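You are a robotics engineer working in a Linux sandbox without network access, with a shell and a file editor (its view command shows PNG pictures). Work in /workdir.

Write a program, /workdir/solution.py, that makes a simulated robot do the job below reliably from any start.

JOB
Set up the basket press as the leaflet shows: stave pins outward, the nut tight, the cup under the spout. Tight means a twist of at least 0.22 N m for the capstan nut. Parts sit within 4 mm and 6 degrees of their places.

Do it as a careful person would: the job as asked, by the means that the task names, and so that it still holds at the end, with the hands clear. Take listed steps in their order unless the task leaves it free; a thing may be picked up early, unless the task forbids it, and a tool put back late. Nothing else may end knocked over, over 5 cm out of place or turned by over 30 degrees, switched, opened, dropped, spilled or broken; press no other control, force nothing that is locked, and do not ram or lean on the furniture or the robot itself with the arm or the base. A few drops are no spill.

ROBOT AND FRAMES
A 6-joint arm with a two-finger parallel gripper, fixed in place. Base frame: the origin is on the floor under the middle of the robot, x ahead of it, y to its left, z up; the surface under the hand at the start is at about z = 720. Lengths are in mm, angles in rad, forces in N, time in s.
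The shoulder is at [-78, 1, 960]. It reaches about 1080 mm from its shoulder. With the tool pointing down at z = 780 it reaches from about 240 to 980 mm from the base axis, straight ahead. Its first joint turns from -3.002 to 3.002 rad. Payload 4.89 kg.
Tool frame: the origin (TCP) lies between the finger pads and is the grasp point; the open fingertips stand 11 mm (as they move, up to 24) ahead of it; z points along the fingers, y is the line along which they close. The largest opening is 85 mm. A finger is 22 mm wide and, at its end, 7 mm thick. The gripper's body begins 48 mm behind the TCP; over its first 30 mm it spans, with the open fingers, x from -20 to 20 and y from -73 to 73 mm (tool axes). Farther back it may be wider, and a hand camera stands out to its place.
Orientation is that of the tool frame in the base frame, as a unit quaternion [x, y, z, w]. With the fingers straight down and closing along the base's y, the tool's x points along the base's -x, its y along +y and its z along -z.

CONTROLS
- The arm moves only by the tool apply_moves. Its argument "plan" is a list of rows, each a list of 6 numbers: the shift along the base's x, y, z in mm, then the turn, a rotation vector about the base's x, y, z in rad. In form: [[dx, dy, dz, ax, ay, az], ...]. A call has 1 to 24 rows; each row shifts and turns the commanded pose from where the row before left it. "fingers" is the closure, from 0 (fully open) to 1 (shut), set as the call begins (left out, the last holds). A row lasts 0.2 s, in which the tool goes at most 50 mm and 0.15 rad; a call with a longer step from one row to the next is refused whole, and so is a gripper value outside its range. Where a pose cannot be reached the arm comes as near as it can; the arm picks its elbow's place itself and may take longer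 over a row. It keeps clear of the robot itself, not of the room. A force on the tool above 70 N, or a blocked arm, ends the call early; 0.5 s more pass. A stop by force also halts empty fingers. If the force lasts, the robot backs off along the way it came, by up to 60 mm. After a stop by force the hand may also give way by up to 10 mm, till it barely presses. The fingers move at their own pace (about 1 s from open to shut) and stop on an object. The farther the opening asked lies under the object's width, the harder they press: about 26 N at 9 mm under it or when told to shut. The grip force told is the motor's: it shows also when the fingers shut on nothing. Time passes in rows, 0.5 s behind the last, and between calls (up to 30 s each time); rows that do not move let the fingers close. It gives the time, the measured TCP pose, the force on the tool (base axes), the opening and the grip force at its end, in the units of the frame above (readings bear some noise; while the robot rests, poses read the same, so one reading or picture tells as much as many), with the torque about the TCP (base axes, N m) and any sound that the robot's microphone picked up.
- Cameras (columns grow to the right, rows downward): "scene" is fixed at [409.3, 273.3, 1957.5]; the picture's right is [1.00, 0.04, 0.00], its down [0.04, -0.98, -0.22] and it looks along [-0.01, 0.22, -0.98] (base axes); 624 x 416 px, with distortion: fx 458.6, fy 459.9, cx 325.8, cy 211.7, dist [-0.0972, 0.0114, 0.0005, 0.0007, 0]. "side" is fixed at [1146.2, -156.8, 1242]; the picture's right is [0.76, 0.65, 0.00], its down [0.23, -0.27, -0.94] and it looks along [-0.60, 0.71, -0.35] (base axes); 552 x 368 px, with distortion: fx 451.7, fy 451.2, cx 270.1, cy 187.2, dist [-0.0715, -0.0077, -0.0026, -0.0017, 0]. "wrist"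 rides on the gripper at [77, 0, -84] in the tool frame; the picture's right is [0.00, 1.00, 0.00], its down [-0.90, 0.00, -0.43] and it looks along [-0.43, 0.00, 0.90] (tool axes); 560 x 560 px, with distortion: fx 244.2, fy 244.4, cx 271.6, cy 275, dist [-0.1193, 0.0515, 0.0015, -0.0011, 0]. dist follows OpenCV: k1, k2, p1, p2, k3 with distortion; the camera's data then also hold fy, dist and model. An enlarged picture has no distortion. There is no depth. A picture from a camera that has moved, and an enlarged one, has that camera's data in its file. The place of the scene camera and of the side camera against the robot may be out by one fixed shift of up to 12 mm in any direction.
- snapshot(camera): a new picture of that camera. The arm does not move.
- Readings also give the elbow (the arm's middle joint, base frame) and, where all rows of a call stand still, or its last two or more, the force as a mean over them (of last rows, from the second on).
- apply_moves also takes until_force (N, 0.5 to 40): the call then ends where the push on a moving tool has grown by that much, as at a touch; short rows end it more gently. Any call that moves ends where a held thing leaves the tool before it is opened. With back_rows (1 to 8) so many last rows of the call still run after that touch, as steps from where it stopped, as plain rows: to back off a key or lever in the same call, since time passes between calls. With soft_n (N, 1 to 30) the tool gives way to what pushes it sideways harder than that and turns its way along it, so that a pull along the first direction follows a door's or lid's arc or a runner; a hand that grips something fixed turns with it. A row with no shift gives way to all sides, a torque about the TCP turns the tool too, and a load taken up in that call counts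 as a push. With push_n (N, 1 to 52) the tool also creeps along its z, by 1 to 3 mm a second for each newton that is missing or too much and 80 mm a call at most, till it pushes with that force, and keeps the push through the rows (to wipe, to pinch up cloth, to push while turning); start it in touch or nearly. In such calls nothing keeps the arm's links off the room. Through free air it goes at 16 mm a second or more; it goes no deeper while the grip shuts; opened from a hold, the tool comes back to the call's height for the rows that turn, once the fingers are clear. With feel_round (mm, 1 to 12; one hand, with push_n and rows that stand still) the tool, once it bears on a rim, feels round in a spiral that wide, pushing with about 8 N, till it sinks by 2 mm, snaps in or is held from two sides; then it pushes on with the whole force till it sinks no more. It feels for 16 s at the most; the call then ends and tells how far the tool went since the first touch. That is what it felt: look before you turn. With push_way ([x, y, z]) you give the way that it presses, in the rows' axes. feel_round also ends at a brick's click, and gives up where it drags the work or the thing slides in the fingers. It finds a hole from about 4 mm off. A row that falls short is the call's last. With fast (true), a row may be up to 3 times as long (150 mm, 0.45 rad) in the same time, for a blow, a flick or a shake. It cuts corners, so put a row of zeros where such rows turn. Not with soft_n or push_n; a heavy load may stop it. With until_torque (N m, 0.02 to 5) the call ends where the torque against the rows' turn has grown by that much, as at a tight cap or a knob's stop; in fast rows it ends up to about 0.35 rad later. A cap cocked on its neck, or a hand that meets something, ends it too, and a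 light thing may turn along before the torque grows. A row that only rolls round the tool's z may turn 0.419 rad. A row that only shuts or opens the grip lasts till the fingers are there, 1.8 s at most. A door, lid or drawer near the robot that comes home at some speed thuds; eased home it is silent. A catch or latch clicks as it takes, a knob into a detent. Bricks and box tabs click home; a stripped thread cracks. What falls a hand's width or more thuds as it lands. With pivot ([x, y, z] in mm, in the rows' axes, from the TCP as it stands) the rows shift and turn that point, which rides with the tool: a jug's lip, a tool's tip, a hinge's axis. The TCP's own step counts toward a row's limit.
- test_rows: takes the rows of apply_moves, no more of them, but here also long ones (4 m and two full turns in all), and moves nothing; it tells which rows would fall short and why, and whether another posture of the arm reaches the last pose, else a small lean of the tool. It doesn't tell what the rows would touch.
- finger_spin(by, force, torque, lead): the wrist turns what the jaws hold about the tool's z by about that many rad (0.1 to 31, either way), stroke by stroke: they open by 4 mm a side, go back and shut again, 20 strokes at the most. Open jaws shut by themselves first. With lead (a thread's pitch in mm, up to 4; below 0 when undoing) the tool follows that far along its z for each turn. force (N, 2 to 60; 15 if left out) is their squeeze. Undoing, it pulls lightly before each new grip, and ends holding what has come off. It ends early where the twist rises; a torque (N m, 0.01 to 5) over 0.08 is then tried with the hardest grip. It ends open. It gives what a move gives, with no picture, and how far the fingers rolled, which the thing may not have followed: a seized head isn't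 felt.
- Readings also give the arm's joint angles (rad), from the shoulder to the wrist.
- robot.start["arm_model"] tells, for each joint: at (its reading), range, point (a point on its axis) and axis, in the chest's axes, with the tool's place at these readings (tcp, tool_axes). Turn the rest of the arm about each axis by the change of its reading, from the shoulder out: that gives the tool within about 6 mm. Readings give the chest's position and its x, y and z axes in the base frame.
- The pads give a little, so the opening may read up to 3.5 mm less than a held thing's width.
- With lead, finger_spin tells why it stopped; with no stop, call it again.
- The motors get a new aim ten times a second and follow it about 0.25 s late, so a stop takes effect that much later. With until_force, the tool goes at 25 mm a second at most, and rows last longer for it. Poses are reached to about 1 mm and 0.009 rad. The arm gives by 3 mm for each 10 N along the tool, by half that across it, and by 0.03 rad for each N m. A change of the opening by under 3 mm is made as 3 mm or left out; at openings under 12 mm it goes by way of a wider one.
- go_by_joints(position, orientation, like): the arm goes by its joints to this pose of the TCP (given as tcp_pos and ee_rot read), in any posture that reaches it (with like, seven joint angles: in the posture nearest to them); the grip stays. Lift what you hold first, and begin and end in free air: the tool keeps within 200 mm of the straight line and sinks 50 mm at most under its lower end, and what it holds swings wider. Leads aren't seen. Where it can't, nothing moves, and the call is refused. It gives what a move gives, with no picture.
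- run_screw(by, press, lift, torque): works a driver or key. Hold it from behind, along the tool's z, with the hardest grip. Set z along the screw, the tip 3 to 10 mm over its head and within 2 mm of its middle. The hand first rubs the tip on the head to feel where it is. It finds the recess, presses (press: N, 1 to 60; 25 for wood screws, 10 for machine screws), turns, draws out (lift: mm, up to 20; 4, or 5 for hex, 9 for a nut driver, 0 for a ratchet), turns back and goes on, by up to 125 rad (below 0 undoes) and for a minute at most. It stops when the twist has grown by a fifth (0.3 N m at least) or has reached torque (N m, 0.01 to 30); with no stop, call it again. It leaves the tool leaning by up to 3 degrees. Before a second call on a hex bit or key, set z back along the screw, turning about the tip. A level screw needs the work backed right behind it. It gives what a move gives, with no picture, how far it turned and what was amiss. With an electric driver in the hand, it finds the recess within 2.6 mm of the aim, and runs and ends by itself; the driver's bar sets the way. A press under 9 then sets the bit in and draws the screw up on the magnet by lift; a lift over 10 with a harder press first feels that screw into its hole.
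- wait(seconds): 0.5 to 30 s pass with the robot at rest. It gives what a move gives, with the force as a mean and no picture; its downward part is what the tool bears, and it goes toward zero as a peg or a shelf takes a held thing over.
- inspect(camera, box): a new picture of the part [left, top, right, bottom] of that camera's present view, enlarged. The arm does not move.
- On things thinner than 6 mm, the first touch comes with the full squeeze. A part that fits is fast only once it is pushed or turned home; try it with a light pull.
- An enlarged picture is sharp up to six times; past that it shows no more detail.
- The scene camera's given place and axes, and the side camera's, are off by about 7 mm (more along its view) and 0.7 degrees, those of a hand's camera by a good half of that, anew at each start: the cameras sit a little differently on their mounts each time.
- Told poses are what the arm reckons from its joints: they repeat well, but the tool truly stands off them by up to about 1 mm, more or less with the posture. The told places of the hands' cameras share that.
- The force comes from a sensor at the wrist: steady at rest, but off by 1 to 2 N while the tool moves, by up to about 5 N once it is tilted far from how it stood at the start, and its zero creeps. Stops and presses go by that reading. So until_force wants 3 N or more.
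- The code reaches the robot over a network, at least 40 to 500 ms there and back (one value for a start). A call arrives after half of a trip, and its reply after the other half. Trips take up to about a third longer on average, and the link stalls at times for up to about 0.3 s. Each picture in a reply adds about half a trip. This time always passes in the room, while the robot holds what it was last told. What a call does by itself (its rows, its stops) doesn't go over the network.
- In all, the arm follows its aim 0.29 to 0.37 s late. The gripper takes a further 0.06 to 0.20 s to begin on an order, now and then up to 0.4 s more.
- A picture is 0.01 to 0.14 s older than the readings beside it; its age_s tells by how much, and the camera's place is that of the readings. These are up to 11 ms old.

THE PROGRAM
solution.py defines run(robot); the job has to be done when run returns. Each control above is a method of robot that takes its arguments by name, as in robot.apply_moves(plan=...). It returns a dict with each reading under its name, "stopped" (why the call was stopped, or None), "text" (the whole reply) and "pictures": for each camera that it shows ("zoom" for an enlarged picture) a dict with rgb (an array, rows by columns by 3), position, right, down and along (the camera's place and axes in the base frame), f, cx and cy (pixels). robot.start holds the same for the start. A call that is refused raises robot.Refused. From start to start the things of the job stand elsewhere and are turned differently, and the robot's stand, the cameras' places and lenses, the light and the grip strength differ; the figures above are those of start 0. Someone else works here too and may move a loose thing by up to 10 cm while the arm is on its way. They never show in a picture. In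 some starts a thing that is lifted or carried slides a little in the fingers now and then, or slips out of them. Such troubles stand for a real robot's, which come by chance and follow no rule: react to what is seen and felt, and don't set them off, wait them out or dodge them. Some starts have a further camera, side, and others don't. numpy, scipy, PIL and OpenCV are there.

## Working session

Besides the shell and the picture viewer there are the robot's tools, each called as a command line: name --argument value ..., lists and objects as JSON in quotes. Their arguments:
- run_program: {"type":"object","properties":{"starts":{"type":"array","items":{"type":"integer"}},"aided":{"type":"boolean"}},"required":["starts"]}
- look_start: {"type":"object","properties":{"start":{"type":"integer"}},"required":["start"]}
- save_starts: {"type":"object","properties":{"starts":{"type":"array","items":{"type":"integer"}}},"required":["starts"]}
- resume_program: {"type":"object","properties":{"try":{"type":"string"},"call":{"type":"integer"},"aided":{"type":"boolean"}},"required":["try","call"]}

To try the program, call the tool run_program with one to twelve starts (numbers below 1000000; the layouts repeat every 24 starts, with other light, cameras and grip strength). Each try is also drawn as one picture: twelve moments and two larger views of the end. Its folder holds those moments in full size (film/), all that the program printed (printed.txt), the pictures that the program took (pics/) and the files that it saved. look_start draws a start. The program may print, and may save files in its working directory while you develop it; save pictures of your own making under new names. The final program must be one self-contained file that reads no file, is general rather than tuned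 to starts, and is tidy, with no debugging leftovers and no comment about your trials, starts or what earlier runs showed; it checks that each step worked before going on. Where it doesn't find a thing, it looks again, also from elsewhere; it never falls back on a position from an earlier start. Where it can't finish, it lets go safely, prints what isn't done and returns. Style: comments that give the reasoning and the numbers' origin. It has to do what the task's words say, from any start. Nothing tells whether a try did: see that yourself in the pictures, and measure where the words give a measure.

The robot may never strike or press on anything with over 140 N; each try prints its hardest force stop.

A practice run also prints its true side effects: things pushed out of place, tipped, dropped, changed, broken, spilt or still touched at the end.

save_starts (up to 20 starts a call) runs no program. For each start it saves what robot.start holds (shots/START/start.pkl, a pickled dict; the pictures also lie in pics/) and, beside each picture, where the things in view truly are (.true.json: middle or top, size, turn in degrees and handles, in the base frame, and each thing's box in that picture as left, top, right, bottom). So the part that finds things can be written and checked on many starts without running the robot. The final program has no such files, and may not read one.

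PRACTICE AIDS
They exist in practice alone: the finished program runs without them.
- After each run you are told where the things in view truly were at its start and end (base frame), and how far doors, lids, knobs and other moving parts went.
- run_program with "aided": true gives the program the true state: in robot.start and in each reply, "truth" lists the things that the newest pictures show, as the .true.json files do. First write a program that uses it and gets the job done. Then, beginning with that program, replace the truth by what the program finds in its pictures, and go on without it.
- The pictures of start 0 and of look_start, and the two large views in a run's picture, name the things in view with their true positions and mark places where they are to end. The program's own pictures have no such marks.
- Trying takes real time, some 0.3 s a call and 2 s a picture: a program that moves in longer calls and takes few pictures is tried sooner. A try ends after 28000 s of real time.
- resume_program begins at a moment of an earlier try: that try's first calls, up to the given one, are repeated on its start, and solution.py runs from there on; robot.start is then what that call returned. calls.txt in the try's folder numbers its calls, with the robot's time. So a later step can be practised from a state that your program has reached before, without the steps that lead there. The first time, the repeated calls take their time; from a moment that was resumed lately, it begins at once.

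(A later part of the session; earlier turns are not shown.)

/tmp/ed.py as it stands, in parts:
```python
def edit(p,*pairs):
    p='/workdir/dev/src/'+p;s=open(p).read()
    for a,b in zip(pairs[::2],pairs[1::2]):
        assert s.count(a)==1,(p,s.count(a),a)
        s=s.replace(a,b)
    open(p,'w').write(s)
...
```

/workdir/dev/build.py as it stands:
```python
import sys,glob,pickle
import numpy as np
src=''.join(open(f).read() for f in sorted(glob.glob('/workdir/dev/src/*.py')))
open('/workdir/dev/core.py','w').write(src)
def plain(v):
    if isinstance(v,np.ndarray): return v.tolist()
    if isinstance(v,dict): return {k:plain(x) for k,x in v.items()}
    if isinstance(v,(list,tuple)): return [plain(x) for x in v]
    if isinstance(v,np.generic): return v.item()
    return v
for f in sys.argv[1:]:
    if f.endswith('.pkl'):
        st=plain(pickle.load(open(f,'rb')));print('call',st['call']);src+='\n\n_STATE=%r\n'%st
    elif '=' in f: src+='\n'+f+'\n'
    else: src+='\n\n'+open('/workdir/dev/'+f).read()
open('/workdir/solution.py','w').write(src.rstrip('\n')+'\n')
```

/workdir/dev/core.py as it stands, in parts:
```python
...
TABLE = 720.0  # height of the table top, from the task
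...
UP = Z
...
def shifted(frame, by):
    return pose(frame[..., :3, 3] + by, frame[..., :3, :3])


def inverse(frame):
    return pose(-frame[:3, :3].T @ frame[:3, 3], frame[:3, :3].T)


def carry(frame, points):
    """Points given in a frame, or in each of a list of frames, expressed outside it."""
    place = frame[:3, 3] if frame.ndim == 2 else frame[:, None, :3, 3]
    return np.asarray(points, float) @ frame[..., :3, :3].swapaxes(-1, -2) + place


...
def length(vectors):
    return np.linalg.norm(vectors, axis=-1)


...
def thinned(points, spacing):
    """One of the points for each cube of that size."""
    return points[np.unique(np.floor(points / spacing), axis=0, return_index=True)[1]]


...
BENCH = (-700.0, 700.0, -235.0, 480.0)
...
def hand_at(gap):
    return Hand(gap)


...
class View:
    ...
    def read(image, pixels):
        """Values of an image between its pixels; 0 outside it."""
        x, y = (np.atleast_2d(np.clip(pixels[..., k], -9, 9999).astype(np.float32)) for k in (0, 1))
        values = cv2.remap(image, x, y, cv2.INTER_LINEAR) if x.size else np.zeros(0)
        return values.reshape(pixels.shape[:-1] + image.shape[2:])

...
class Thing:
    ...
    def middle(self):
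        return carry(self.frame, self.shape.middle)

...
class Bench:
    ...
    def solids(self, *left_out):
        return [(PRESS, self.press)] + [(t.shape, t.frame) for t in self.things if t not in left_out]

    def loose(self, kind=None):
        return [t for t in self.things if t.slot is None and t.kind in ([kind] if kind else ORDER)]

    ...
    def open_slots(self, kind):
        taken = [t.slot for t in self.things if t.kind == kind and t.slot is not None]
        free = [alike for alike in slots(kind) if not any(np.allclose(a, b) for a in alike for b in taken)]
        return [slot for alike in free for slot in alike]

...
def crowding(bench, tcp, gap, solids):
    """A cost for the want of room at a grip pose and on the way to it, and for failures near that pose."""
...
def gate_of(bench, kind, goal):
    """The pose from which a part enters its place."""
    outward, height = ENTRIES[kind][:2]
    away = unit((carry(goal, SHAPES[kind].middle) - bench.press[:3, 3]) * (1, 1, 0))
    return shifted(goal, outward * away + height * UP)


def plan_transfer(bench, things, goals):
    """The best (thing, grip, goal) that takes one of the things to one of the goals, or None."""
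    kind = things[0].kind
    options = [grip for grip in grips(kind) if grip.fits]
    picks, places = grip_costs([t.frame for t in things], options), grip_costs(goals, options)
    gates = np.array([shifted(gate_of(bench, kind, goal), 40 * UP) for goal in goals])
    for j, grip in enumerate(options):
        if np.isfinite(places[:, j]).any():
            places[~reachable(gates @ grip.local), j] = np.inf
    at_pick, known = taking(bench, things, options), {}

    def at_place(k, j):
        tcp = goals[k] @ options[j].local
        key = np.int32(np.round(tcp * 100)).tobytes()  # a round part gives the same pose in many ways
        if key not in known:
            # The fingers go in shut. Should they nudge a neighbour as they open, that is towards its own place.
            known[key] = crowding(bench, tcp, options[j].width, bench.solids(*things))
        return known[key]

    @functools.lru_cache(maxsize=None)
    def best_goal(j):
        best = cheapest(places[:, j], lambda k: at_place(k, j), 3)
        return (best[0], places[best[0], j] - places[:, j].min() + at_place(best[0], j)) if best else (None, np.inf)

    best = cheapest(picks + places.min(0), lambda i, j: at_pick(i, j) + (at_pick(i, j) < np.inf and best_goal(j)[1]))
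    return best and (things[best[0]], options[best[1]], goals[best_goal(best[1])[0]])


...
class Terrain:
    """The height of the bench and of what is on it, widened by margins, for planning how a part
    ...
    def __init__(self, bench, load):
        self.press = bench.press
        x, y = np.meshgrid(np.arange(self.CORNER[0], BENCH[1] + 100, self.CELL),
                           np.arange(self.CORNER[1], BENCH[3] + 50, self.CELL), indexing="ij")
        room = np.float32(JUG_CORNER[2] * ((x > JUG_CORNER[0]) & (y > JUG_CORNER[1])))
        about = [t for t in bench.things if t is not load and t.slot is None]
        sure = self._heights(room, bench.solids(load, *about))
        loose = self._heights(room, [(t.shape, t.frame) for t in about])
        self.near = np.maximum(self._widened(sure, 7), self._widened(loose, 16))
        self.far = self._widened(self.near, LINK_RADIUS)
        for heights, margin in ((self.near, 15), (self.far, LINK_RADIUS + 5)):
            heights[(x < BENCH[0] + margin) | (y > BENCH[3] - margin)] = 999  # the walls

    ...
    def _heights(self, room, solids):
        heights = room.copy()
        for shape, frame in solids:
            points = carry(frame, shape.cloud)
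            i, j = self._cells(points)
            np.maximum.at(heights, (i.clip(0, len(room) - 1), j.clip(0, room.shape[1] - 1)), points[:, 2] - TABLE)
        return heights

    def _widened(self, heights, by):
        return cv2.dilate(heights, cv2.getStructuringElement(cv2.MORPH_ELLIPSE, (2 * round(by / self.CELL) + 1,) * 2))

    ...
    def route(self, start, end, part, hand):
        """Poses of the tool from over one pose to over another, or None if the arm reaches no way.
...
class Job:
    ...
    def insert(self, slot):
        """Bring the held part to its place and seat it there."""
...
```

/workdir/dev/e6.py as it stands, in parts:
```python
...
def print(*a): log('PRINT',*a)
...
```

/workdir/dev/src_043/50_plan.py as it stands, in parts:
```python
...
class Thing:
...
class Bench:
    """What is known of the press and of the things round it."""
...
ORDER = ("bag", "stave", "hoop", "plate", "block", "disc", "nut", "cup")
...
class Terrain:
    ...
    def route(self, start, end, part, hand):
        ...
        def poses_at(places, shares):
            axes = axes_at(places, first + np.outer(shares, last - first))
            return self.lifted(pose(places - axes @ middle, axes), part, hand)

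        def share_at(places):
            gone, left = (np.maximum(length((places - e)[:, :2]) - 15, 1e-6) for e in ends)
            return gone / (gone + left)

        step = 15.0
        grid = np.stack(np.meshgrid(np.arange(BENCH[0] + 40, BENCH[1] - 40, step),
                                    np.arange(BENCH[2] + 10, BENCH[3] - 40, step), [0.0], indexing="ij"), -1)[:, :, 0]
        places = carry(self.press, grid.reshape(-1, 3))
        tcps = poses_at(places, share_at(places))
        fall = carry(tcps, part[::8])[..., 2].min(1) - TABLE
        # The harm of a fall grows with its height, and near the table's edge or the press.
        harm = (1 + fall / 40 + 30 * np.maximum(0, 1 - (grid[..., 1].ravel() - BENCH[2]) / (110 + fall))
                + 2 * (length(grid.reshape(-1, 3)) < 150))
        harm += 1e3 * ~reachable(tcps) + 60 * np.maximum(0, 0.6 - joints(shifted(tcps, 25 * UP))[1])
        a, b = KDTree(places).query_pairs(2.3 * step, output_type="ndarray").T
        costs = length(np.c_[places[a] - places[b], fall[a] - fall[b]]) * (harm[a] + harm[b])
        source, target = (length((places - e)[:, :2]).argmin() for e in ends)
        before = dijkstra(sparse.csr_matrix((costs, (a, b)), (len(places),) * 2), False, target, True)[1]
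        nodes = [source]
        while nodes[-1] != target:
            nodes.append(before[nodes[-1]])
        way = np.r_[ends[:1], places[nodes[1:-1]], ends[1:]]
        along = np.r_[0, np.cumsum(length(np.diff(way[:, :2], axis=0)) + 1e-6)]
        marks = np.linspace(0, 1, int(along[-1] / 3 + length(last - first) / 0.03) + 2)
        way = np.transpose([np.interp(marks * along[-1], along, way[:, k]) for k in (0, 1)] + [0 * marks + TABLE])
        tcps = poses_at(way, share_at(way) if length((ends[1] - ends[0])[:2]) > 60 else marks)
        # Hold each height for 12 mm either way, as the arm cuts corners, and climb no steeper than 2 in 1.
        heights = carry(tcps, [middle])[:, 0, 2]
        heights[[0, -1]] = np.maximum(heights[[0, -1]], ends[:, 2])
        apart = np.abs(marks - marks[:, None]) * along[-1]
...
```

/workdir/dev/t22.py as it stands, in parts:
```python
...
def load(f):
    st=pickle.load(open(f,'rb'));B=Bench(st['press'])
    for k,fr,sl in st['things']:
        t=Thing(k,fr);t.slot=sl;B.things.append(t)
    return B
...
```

View /tmp/m.png

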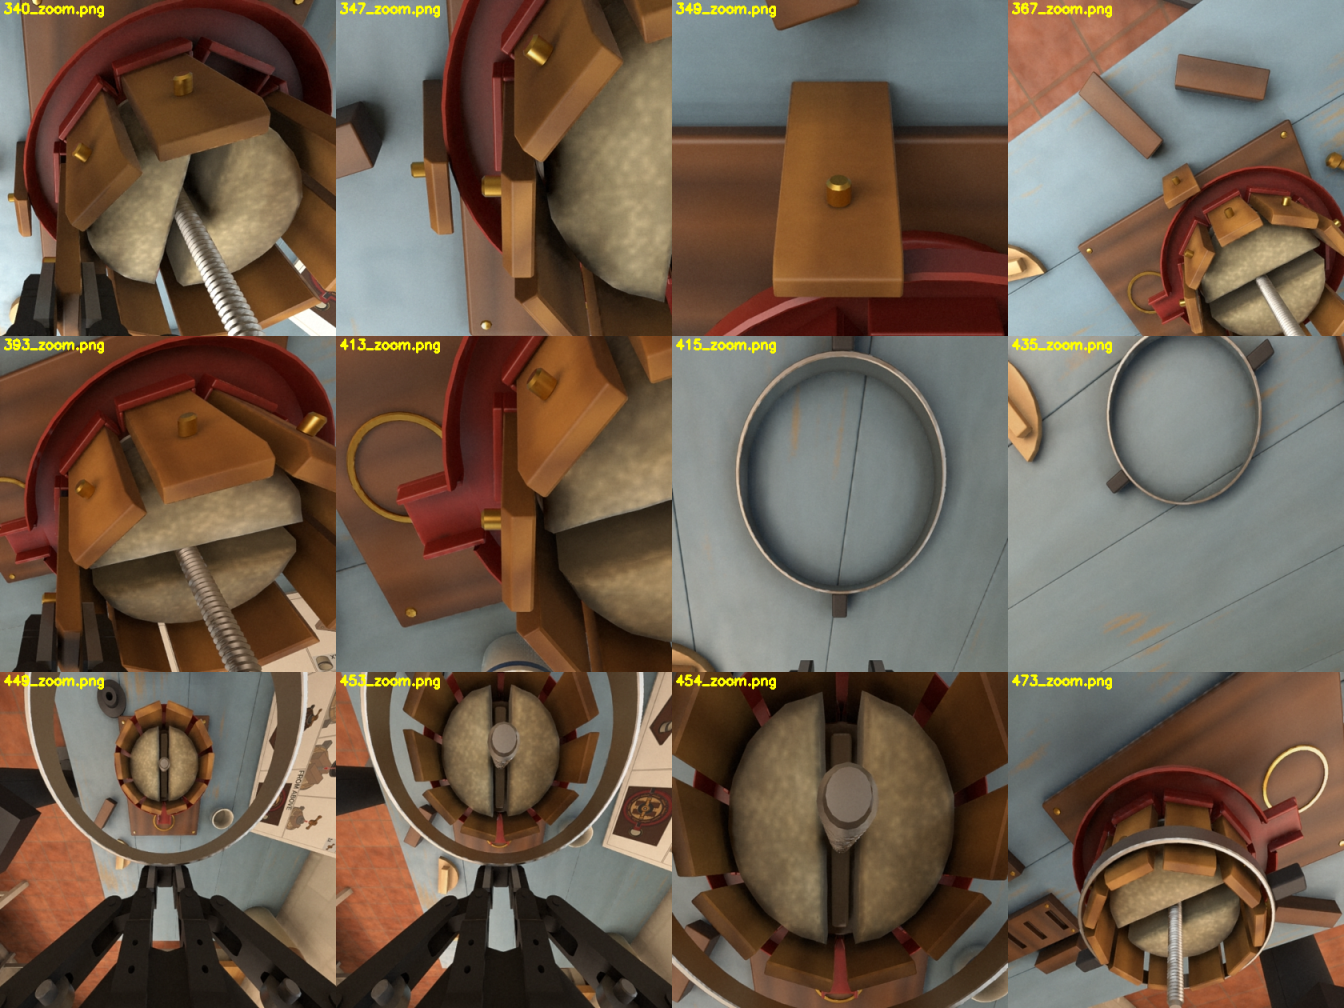

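```bash
cd /workdir/dev; cat > t50.py <<'E'
# carry heights over all saved dev states
from t22 import *
import glob,sys,os
from multiprocessing import Pool
def one(d):
    out=[]
    fs=sorted(glob.glob(d+'/state*_bag.pkl'))
    B=load(fs[0]);P=B.press
    for kind in ('bag','stave'):
        while B.loose(kind):
            plan=plan_transfer(B,B.loose(kind),[P@s for s in B.open_slots(kind)])
            if not plan: out.append((kind,None));break
            th,g,goal=plan
            held=inverse(g.local);sh=th.shape;part=carry(held,np.r_[sh.hull,thinned(sh.cloud,8.0)])
            tcp=shifted(th.frame@g.local,8*UP);cr=crowding(B,th.frame@g.local,g.wide,B.solids(th));f0=th.frame;th.frame=tcp@held
            w=Terrain(B,th).route(tcp,gate_of(B,kind,goal)@g.local,part,hand_at(round(g.width)).skin)
            if w is None: out.append((kind,'noroute'))
            else:
                p=np.array([carry(inverse(P)@t@held,sh.middle) for t in w]);h=p[:,2]-sh.middle[2];far=length(p[:,:2])>170
                others=[carry(inverse(P),t.middle) for t in B.loose('stave') if t is not th]
                exposed=[o for o in others if o[1]-BENCH[2]<100]
                risk=sum((length((p-o)[:,:2])<100+h/2).sum() for o in exposed)*3
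                clear=min(min(KDTree(carry(t.frame,t.shape.cloud)).query(np.concatenate([carry(x@held,sh.cloud[::3]) for x in w[::2]]))[0].min() for t in B.things if t is not th and t.slot is None),99)
                out.append((kind,round(p[0,1]-BENCH[2]),round(h[0]),round(h[far].max(initial=0)),risk,round(cr,1),round(clear,1)))
            th.slot=inverse(P)@goal;th.slot=min(B.open_slots(kind),key=lambda s:np.abs(s-th.slot).sum());th.frame=goal
    return d,out
if __name__=='__main__':
    ds=sorted(glob.glob('../runs/03[569]_start*'))
    rows=[]
    for d,out in Pool(2).imap(one,ds):
        bad=[o for o in out if len(o)==2];r=[o for o in out if len(o)>2];rows+=r
        print(os.path.basename(d),bad,'high',[(o[0][0],o[1],o[2],o[3]) for o in r if o[3]>90],'risk',sum(o[4] for o in r),'crowd',max(o[5] for o in r),'clear',min(o[6] for o in r),flush=True)
    print(len(rows),'start high',sum(o[2]>90 for o in rows),'any high',sum(o[3]>90 for o in rows),'risk',sum(o[4] for o in rows),'crowd',sum(o[5] for o in rows))
E
time OMP_NUM_THREADS=1 timeout 570 python3 t50.py > /tmp/t50_old.txt; cut -c1-150 /tmp/t50_old.txt
```

```text
035_start24 [('bag', None), ('stave', None)] high [('b', 117, 20, 118), ('s', 370, 32, 117)] risk 753 crowd 0.0 clear 15.0
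035_start31 [('bag', None), ('stave', None)] high [('b', 62, 52, 119), ('s', 140, 36, 113)] risk 108 crowd 0.0 clear 17.7
035_start32 [('bag', None), ('stave', None)] high [('b', 225, 20, 118), ('s', 376, 39, 119)] risk 681 crowd 0.1 clear 16.8
035_start33 [('bag', None), ('stave', None)] high [('b', 59, 20, 113)] risk 72 crowd 0.0 clear 19.3
035_start34 [('bag', None), ('stave', None)] high [('b', 95, 27, 115), ('s', 433, 20, 113)] risk 21 crowd 0.0 clear 16.5
035_start39 [('bag', None), ('stave', None)] high [('b', 86, 20, 106), ('s', 432, 38, 121)] risk 252 crowd 0.0 clear 17.4
035_start40 [('bag', None), ('stave', None)] high [('s', 111, 50, 119), ('s', 282, 20, 92)] risk 243 crowd 0.0 clear 17.5
035_start41 [('bag', None), ('stave', None)] high [('b', 76, 20, 118), ('s', 356, 20, 114)] risk 0 crowd 0.0 clear 18.8
036_start25 [('bag', None), ('stave', None)] high [('s', 196, 20, 117)] risk 168 crowd 0.0 clear 19.6
036_start26 [('bag', None), ('stave', None)] high [('b', 114, 20, 117), ('s', 367, 20, 118)] risk 510 crowd 0.0 clear 16.9
036_start27 [('bag', None), ('stave', None)] high [('b', 101, 37, 105), ('s', 151, 117, 117), ('s', 430, 20, 98)] risk 42 crowd 0.0 clear 18.7
036_start28 [('bag', None), ('stave', None)] high [('b', 61, 20, 98), ('s', 434, 20, 119)] risk 399 crowd 0.0 clear 16.4
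036_start29 [('bag', None), ('stave', None)] high [('b', 95, 28, 92)] risk 354 crowd 0.0 clear 17.9
036_start30 [('bag', None), ('stave', None)] high [('s', 498, 20, 116)] risk 459 crowd 0.0 clear 17.0
036_start37 [('bag', None), ('stave', None)] high [('b', 100, 20, 109), ('s', 212, 20, 96), ('s', 70, 20, 115), ('s', 99, 117, 117)] risk 906 crowd 0.
036_start38 [('bag', None), ('stave', None)] high [('s', 405, 20, 114), ('s', 375, 39, 117)] risk 0 crowd 0.0 clear 16.7
039_start45 [('bag', None), ('stave', None)] high [('s', 389, 20, 115), ('s', 404, 20, 108), ('s', 87, 20, 106)] risk 1023 crowd 0.1 clear 17.6
039_start50 [('bag', None), ('stave', None)] high [('b', 114, 20, 101)] risk 675 crowd 0.0 clear 18.4
039_start51 [('bag', None), ('stave', None)] high [('b', 101, 34, 105), ('s', 151, 117, 117)] risk 30 crowd 0.0 clear 16.3
039_start52 [('bag', None), ('stave', None)] high [('b', 62, 20, 106), ('s', 75, 80, 116), ('s', 120, 20, 110)] risk 180 crowd 0.0 clear 16.6
039_start53 [('bag', None), ('stave', None)] high [('b', 95, 28, 92)] risk 573 crowd 0.0 clear 17.7
039_start54 [('bag', None), ('stave', None)] high [('s', 444, 20, 117), ('s', 81, 20, 110), ('s', 280, 38, 114)] risk 459 crowd 0.0 clear 15.0
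039_start55 [('bag', None), ('stave', None)] high [('b', 63, 57, 119), ('s', 140, 39, 112)] risk 111 crowd 0.0 clear 17.3
039_start56 [('bag', None), ('stave', None)] high [('b', 224, 20, 118), ('s', 376, 39, 119)] risk 651 crowd 0.3 clear 18.1
165 start high 3 any high 48 risk 8670 crowd 0.6000000000000001
real	6m0.944s
user	11m34.226s
sys	0m5.888s
```

```bash
cd /workdir/dev; python3 - <<'E'
s=open('t50.py').read()
s=s.replace("th.slot=inverse(P)@goal;th.slot=min(B.open_slots(kind),key=lambda s:np.abs(s-th.slot).sum());th.frame=goal","th.slot=min(B.open_slots(kind),key=lambda s:np.abs(s-inverse(P)@goal).sum());th.frame=goal")
s=s.replace("far=length(p[:,:2])>170","far=length(p[:,:2])>215")
s=s.replace("ds=sorted(glob.glob('../runs/03[569]_start*'))","ds=list({int(d.split('start')[1])%24:d for d in sorted(glob.glob('../runs/03[569]_start*'))}.values())")
s=s.replace("Pool(2)","Pool(1)")
open('t50.py','w').write(s)
E
mkdir -p /tmp/old /tmp/new; cp core.py t22.py t50.py /tmp/old/; 
python3 - <<'E'
import sys;sys.path.insert(0,'/tmp')
from ed import *
edit('50_plan.py',
'''        sure = self._heights(room, bench.solids(load, *about))
        loose = self._heights(room, [(t.shape, t.frame) for t in about])
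        self.near = np.maximum(self._widened(sure, 7), self._widened(loose, 16))
''','''        self.near = self._widened(self._heights(room, bench.solids(load, *about)), 7)
        # A loose thing gets 16 mm. One that is nearer than that to begin with gets less, so that the
        # load backs away from it instead of rising over it.
        held = KDTree(carry(load.frame, load.shape.cloud))
        for thing in about:
            margin = np.clip(held.query(carry(thing.frame, thing.shape.cloud))[0].min() - 8, 5, 16)
            self.near = np.maximum(self.near, self._widened(self._heights(room, [(thing.shape, thing.frame)]), margin))
''',
'''    gates = np.array([shifted(gate_of(bench, kind, goal), 40 * UP) for goal in goals])
''','''    # What stands within 160 mm of the bench's edge goes first, so that no later fall can knock it off.
    picks += np.minimum(carry(inverse(bench.press), [t.middle for t in things])[:, 1:2] - BENCH[2], 160) / 25
    gates = np.array([shifted(gate_of(bench, kind, goal), 40 * UP) for goal in goals])
''')
E
python3 build.py; cp core.py t22.py t50.py /tmp/new/; sed -i "s#'../runs#'/workdir/runs#" /tmp/old/t50.py /tmp/new/t50.py
(cd /tmp/old; OMP_NUM_THREADS=1 python3 t50.py > /tmp/t50_old.txt 2>&1 &) ; cd /tmp/new; time OMP_NUM_THREADS=1 python3 t50.py > /tmp/t50_new.txt 2>&1; sleep 20; cut -c1-170 /tmp/t50_old.txt /tmp/t50_new.txt
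```

```text
Still running in the background as job /tmp/bash_jobs.1000/4932111a5525 (pid 11151).
```

```bash
cut -c1-170 /tmp/t50_old.txt; echo; cut -c1-170 /tmp/t50_new.txt; cd /workdir/dev; diff -r src src_043 | head -40
```

```text
035_start24 [('stave', None)] high [('b', 117, 20, 117), ('b', 104, 20, 119), ('s', 62, 20, 100)] risk 681 crowd 1.0 clear 16.7
039_start55 [('stave', None)] high [('s', 45, 20, 96), ('s', 140, 39, 112), ('s', 417, 24, 113)] risk 162 crowd 0.5 clear 16.9
039_start56 [] high [('b', 62, 20, 108), ('s', 39, 20, 101)] risk 1008 crowd 1.0 clear 15.4
035_start33 [] high [('b', 59, 20, 113)] risk 549 crowd 0.7 clear 17.9
035_start34 [] high [('b', 56, 116, 118), ('s', 159, 38, 110)] risk 120 crowd 3.1 clear 16.6
035_start39 [('stave', None)] high [('b', 63, 38, 106), ('s', 77, 20, 115)] risk 837 crowd 0.0 clear 16.7
035_start40 [('stave', None)] high [('b', 118, 20, 113), ('s', 111, 56, 118), ('s', 282, 20, 91)] risk 393 crowd 0.0 clear 18.1
035_start41 [] high [('b', 76, 20, 107), ('b', 88, 20, 110)] risk 3 crowd 0.0 clear 17.8
036_start25 [('bag', None), ('stave', None)] high [] risk 168 crowd 0.4 clear 17.9
039_start50 [('stave', None)] high [] risk 852 crowd 3.2 clear 17.2
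039_start51 [] high [] risk 39 crowd 0.0 clear 16.7
039_start52 [('stave', None)] high [('b', 62, 20, 106), ('s', 75, 82, 117), ('s', 435, 20, 117)] risk 303 crowd 4.5 clear 16.6
039_start53 [('stave', None)] high [('b', 95, 28, 92), ('s', 281, 20, 116)] risk 456 crowd 2.8 clear 17.7
039_start54 [] high [('s', 498, 20, 106)] risk 546 crowd 1.8 clear 16.1
036_start37 [] high [('b', 100, 20, 109), ('s', 99, 117, 117)] risk 879 crowd 0.3 clear 18.3
036_start38 [('stave', None)] high [('b', 53, 118, 118), ('s', 119, 20, 115)] risk 0 crowd 0.0 clear 16.8
039_start45 [] high [('s', 404, 20, 108)] risk 1149 crowd 0.0 clear 16.9
192 start high 5 any high 29 risk 8145 crowd 20.600000000000005

035_start24 [('stave', None)] high [('b', 104, 20, 130), ('b', 117, 20, 129), ('s', 62, 20, 117)] risk 483 crowd 0.0 clear 17.1
039_start55 [('stave', None)] high [('b', 55, 20, 105), ('s', 45, 20, 96), ('s', 140, 39, 112), ('s', 417, 24, 113)] risk 75 crowd 0.5 clear 17.3
039_start56 [] high [('b', 62, 20, 108), ('s', 377, 43, 106)] risk 999 crowd 1.0 clear 13.2
035_start33 [] high [('b', 59, 20, 113)] risk 456 crowd 0.7 clear 10.6
035_start34 [] high [('b', 56, 116, 118), ('s', 107, 20, 104), ('s', 138, 20, 110)] risk 21 crowd 3.1 clear 14.5
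035_start39 [] high [('b', 63, 38, 106)] risk 531 crowd 0.0 clear 15.9
035_start40 [('stave', None)] high [('b', 118, 20, 113), ('s', 72, 49, 92), ('s', 111, 56, 118), ('s', 282, 20, 91)] risk 57 crowd 0.0 clear 16.9
035_start41 [] high [('b', 76, 20, 107), ('b', 88, 20, 110)] risk 3 crowd 0.0 clear 15.4
036_start25 [('bag', None), ('stave', None)] high [('s', 196, 20, 118)] risk 0 crowd 0.4 clear 16.0
039_start50 [('stave', None)] high [] risk 585 crowd 3.2 clear 10.4
039_start51 [] high [('s', 14, 20, 116), ('s', 187, 29, 113)] risk 9 crowd 0.0 clear 16.6
039_start52 [('stave', None)] high [('b', 62, 20, 106), ('s', 75, 80, 116)] risk 285 crowd 4.5 clear 16.6
039_start53 [] high [('b', 95, 28, 92), ('s', 439, 20, 108)] risk 399 crowd 2.8 clear 14.0
039_start54 [] high [('s', 444, 20, 117)] risk 363 crowd 0.0 clear 16.2
036_start37 [] high [('b', 100, 20, 109), ('s', 70, 20, 97), ('s', 212, 20, 113)] risk 801 crowd 0.3 clear 15.6
036_start38 [('stave', None)] high [('b', 53, 106, 118), ('s', 36, 22, 111), ('s', 119, 20, 115)] risk 0 crowd 0.0 clear 8.1
039_start45 [] high [('s', 389, 20, 110), ('s', 404, 20, 108)] risk 792 crowd 0.0 clear 12.9
194 start high 4 any high 36 risk 5859 crowd 17.900000000000002
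diff -r src/50_plan.py src_043/50_plan.py
265,266d264
<     # What stands within 160 mm of the bench's edge goes first, so that no later fall can knock it off.
<     picks += np.minimum(carry(inverse(bench.press), [t.middle for t in things])[:, 1:2] - BENCH[2], 160) / 25
447,453c445,447
<         self.near = self._widened(self._heights(room, bench.solids(load, *about)), 7)
<         # A loose thing gets 16 mm. One that is nearer than that to begin with gets less, so that the
<         # load backs away from it instead of rising over it.
<         held = KDTree(carry(load.frame, load.shape.cloud))
<         for thing in about:
<             margin = np.clip(held.query(carry(thing.frame, thing.shape.cloud))[0].min() - 8, 5, 16)
<             self.near = np.maximum(self.near, self._widened(self._heights(room, [(thing.shape, thing.frame)]), margin))
---
>         sure = self._heights(room, bench.solids(load, *about))
>         loose = self._heights(room, [(t.shape, t.frame) for t in about])
>         self.near = np.maximum(self._widened(sure, 7), self._widened(loose, 16))
```

```bash
cd /workdir/dev; python3 - <<'E'
import sys;sys.path.insert(0,'/tmp')
from ed import *
edit('50_plan.py',
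'''        def share_at(places):
            gone, left = (np.maximum(length((places - e)[:, :2]) - 15, 1e-6) for e in ends)
            return gone / (gone + left)
''','''        def share_at(places):
            gone, left = (np.maximum(length((places - e)[:, :2]) - 15, 1e-6) for e in ends)
            return gone / (gone + left)

        def falls_at(places):
            tcps = poses_at(places, share_at(places))
            return carry(tcps, part[::8])[..., 2].min(1) - TABLE, tcps
''',
'''        tcps = poses_at(places, share_at(places))
        fall = carry(tcps, part[::8])[..., 2].min(1) - TABLE
''','''        fall, tcps = falls_at(places)
''',
'''        harm = (1 + fall / 40 + 30 * np.maximum(0, 1 - (grid[..., 1].ravel() - BENCH[2]) / (110 + fall))
''','''        harm = (1 + (fall / 40) ** 2 + 30 * np.maximum(0, 1 - (grid[..., 1].ravel() - BENCH[2]) / (110 + fall))
''',
'''        source, target = (length((places - e)[:, :2]).argmin() for e in ends)
        before = dijkstra(sparse.csr_matrix((costs, (a, b)), (len(places),) * 2), False, target, True)[1]
        nodes = [source]
        while nodes[-1] != target:
            nodes.append(before[nodes[-1]])
''','''        graph = sparse.csr_matrix((costs, (a, b)), (len(places),) * 2)
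        source, target = (length((places - e)[:, :2]).argmin() for e in ends)
        for _ in range(25):  # a link that turns out to cut the corner of something tall is made dear
            before, nodes = dijkstra(graph, False, target, True)[1], [source]
            while nodes[-1] != target:
                nodes.append(before[nodes[-1]])
            pairs = np.sort(np.c_[nodes[:-1], nodes[1:]])
            cut = [(i, j) for i, j in pairs if falls_at(np.linspace(places[i], places[j], 12))[0].max()
                   > max(fall[i], fall[j]) + 15]
            if not cut:
                break
            for pair in cut:
                graph[pair] += 1500
''')
E
python3 build.py; cat > t51.py <<'E'
# cache carries once, then evaluate routes only
from t22 import *
import glob,sys,os,copy
from multiprocessing import Pool
def plans(d):
    out=[];B=load(sorted(glob.glob(d+'/state*_bag.pkl'))[0]);P=B.press
    for kind in ORDER:
        while B.loose(kind):
            plan=plan_transfer(B,B.loose(kind),[P@s for s in B.open_slots(kind)])
            if not plan:
                th=B.loose(kind)[0];th.slot=B.open_slots(kind)[0];th.frame=P@th.slot;continue
            th,g,goal=plan
            out.append((d,P,[(t.kind,t.frame,t.slot) for t in B.things],B.things.index(th),g.local,g.width,goal))
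            th.slot=min(B.open_slots(kind),key=lambda s:np.abs(s-inverse(P)@goal).sum());th.frame=goal
    return out
def ev(c):
    d,P,ts,i,local,width,goal=c;B=Bench(P)
    for k,f,s in ts: t=Thing(k,f);t.slot=s;B.things.append(t)
    th=B.things[i];held=inverse(local);sh=th.shape;part=carry(held,np.r_[sh.hull,thinned(sh.cloud,8.0)])
    tcp=shifted(th.frame@local,8*UP);th.frame=tcp@held;t0=time.time()
    w=Terrain(B,th).route(tcp,gate_of(B,th.kind,goal)@local,part,hand_at(round(width)).skin);t0=time.time()-t0
    if w is None: return (d[-2:],th.kind,None)
    p=np.array([carry(inverse(P)@t@held,sh.middle) for t in w]);h=p[:,2]-sh.middle[2];far=length(p[:,:2])>215
    ds=np.r_[0,length(np.diff(p,axis=0))]
    return d[-2:],th.kind,h[0],h[far].max(initial=0),ds.sum(),ds[far&(h>60)].sum(),ds[(p[:,1]-BENCH[2]<80)].sum(),t0
if __name__=='__main__':
    if not os.path.exists('/tmp/carries.pkl'):
        ds=list({int(d.split('start')[1])%24:d for d in sorted(glob.glob('/workdir/runs/03[569]_start*'))}.values())[::2]+['/workdir/runs/039_start45']
        pickle.dump(sum(Pool(2).map(plans,ds,1),[]),open('/tmp/carries.pkl','wb'));sys.exit()
    r=Pool(2).map(ev,pickle.load(open('/tmp/carries.pkl','rb')))
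    print('noroute',[x[:2] for x in r if x[2] is None]);r=[x for x in r if x[2] is not None]
    for k in ORDER:
        a=np.array([x[2:] for x in r if x[1]==k]);print(k,len(a),'start>90',(a[:,0]>90).sum(),'any>90',(a[:,1]>90).sum(),'len %.0f high %.0f edge %.0f time %.2f max %.2f'%(*a[:,2:].mean(0),a[:,-1].max()))
E
time OMP_NUM_THREADS=1 python3 t51.py
```

```text
real	2m48.374s
user	5m26.397s
sys	0m0.782s
```

```bash
cd /workdir/dev; ls -la /tmp/carries.pkl && cp t51.py /tmp/old/ && (cd /tmp/old; OMP_NUM_THREADS=1 python3 t51.py); echo NEW; OMP_NUM_THREADS=1 python3 t51.py
```

```text
-rw-r--r-- 1 agent agent 187555 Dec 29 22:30 /tmp/carries.pkl
noroute []
bag 18 start>90 1 any>90 8 len 590 high 48 edge 3 time 0.31 max 0.38
stave 97 start>90 2 any>90 19 len 521 high 27 edge 5 time 0.28 max 0.31
hoop 9 start>90 0 any>90 6 len 705 high 119 edge 0 time 0.31 max 0.34
plate 20 start>90 0 any>90 2 len 605 high 43 edge 5 time 0.29 max 0.32
block 20 start>90 1 any>90 0 len 685 high 0 edge 20 time 0.28 max 0.31
disc 10 start>90 0 any>90 0 len 614 high 0 edge 0 time 0.29 max 0.32
nut 10 start>90 0 any>90 0 len 676 high 0 edge 0 time 0.29 max 0.32
cup 10 start>90 0 any>90 0 len 145 high 0 edge 1 time 0.30 max 0.33
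NEW
noroute []
bag 18 start>90 0 any>90 2 len 599 high 22 edge 7 time 0.47 max 0.59
stave 97 start>90 0 any>90 5 len 503 high 6 edge 5 time 0.37 max 0.51
hoop 9 start>90 0 any>90 5 len 666 high 116 edge 0 time 0.50 max 0.63
plate 20 start>90 0 any>90 1 len 582 high 37 edge 5 time 0.37 max 0.41
block 20 start>90 1 any>90 0 len 709 high 3 edge 22 time 0.35 max 0.40
disc 10 start>90 0 any>90 0 len 654 high 0 edge 0 time 0.34 max 0.37
nut 10 start>90 0 any>90 0 len 732 high 0 edge 0 time 0.35 max 0.37
cup 10 start>90 0 any>90 0 len 151 high 0 edge 1 time 0.34 max 0.36
```

```bash
cd /workdir/dev; python3 build.py; cp ../solution.py clean_044.py; cp -r src src_044; python3 build.py hooks.py e6.py; python3 lint.py core.py | grep -v "unused local"
```

```text
unused globals ['ALONG_X', 'NUT_ARM']
no attr self.__dict__ 533
unused methods []
long lines []
```

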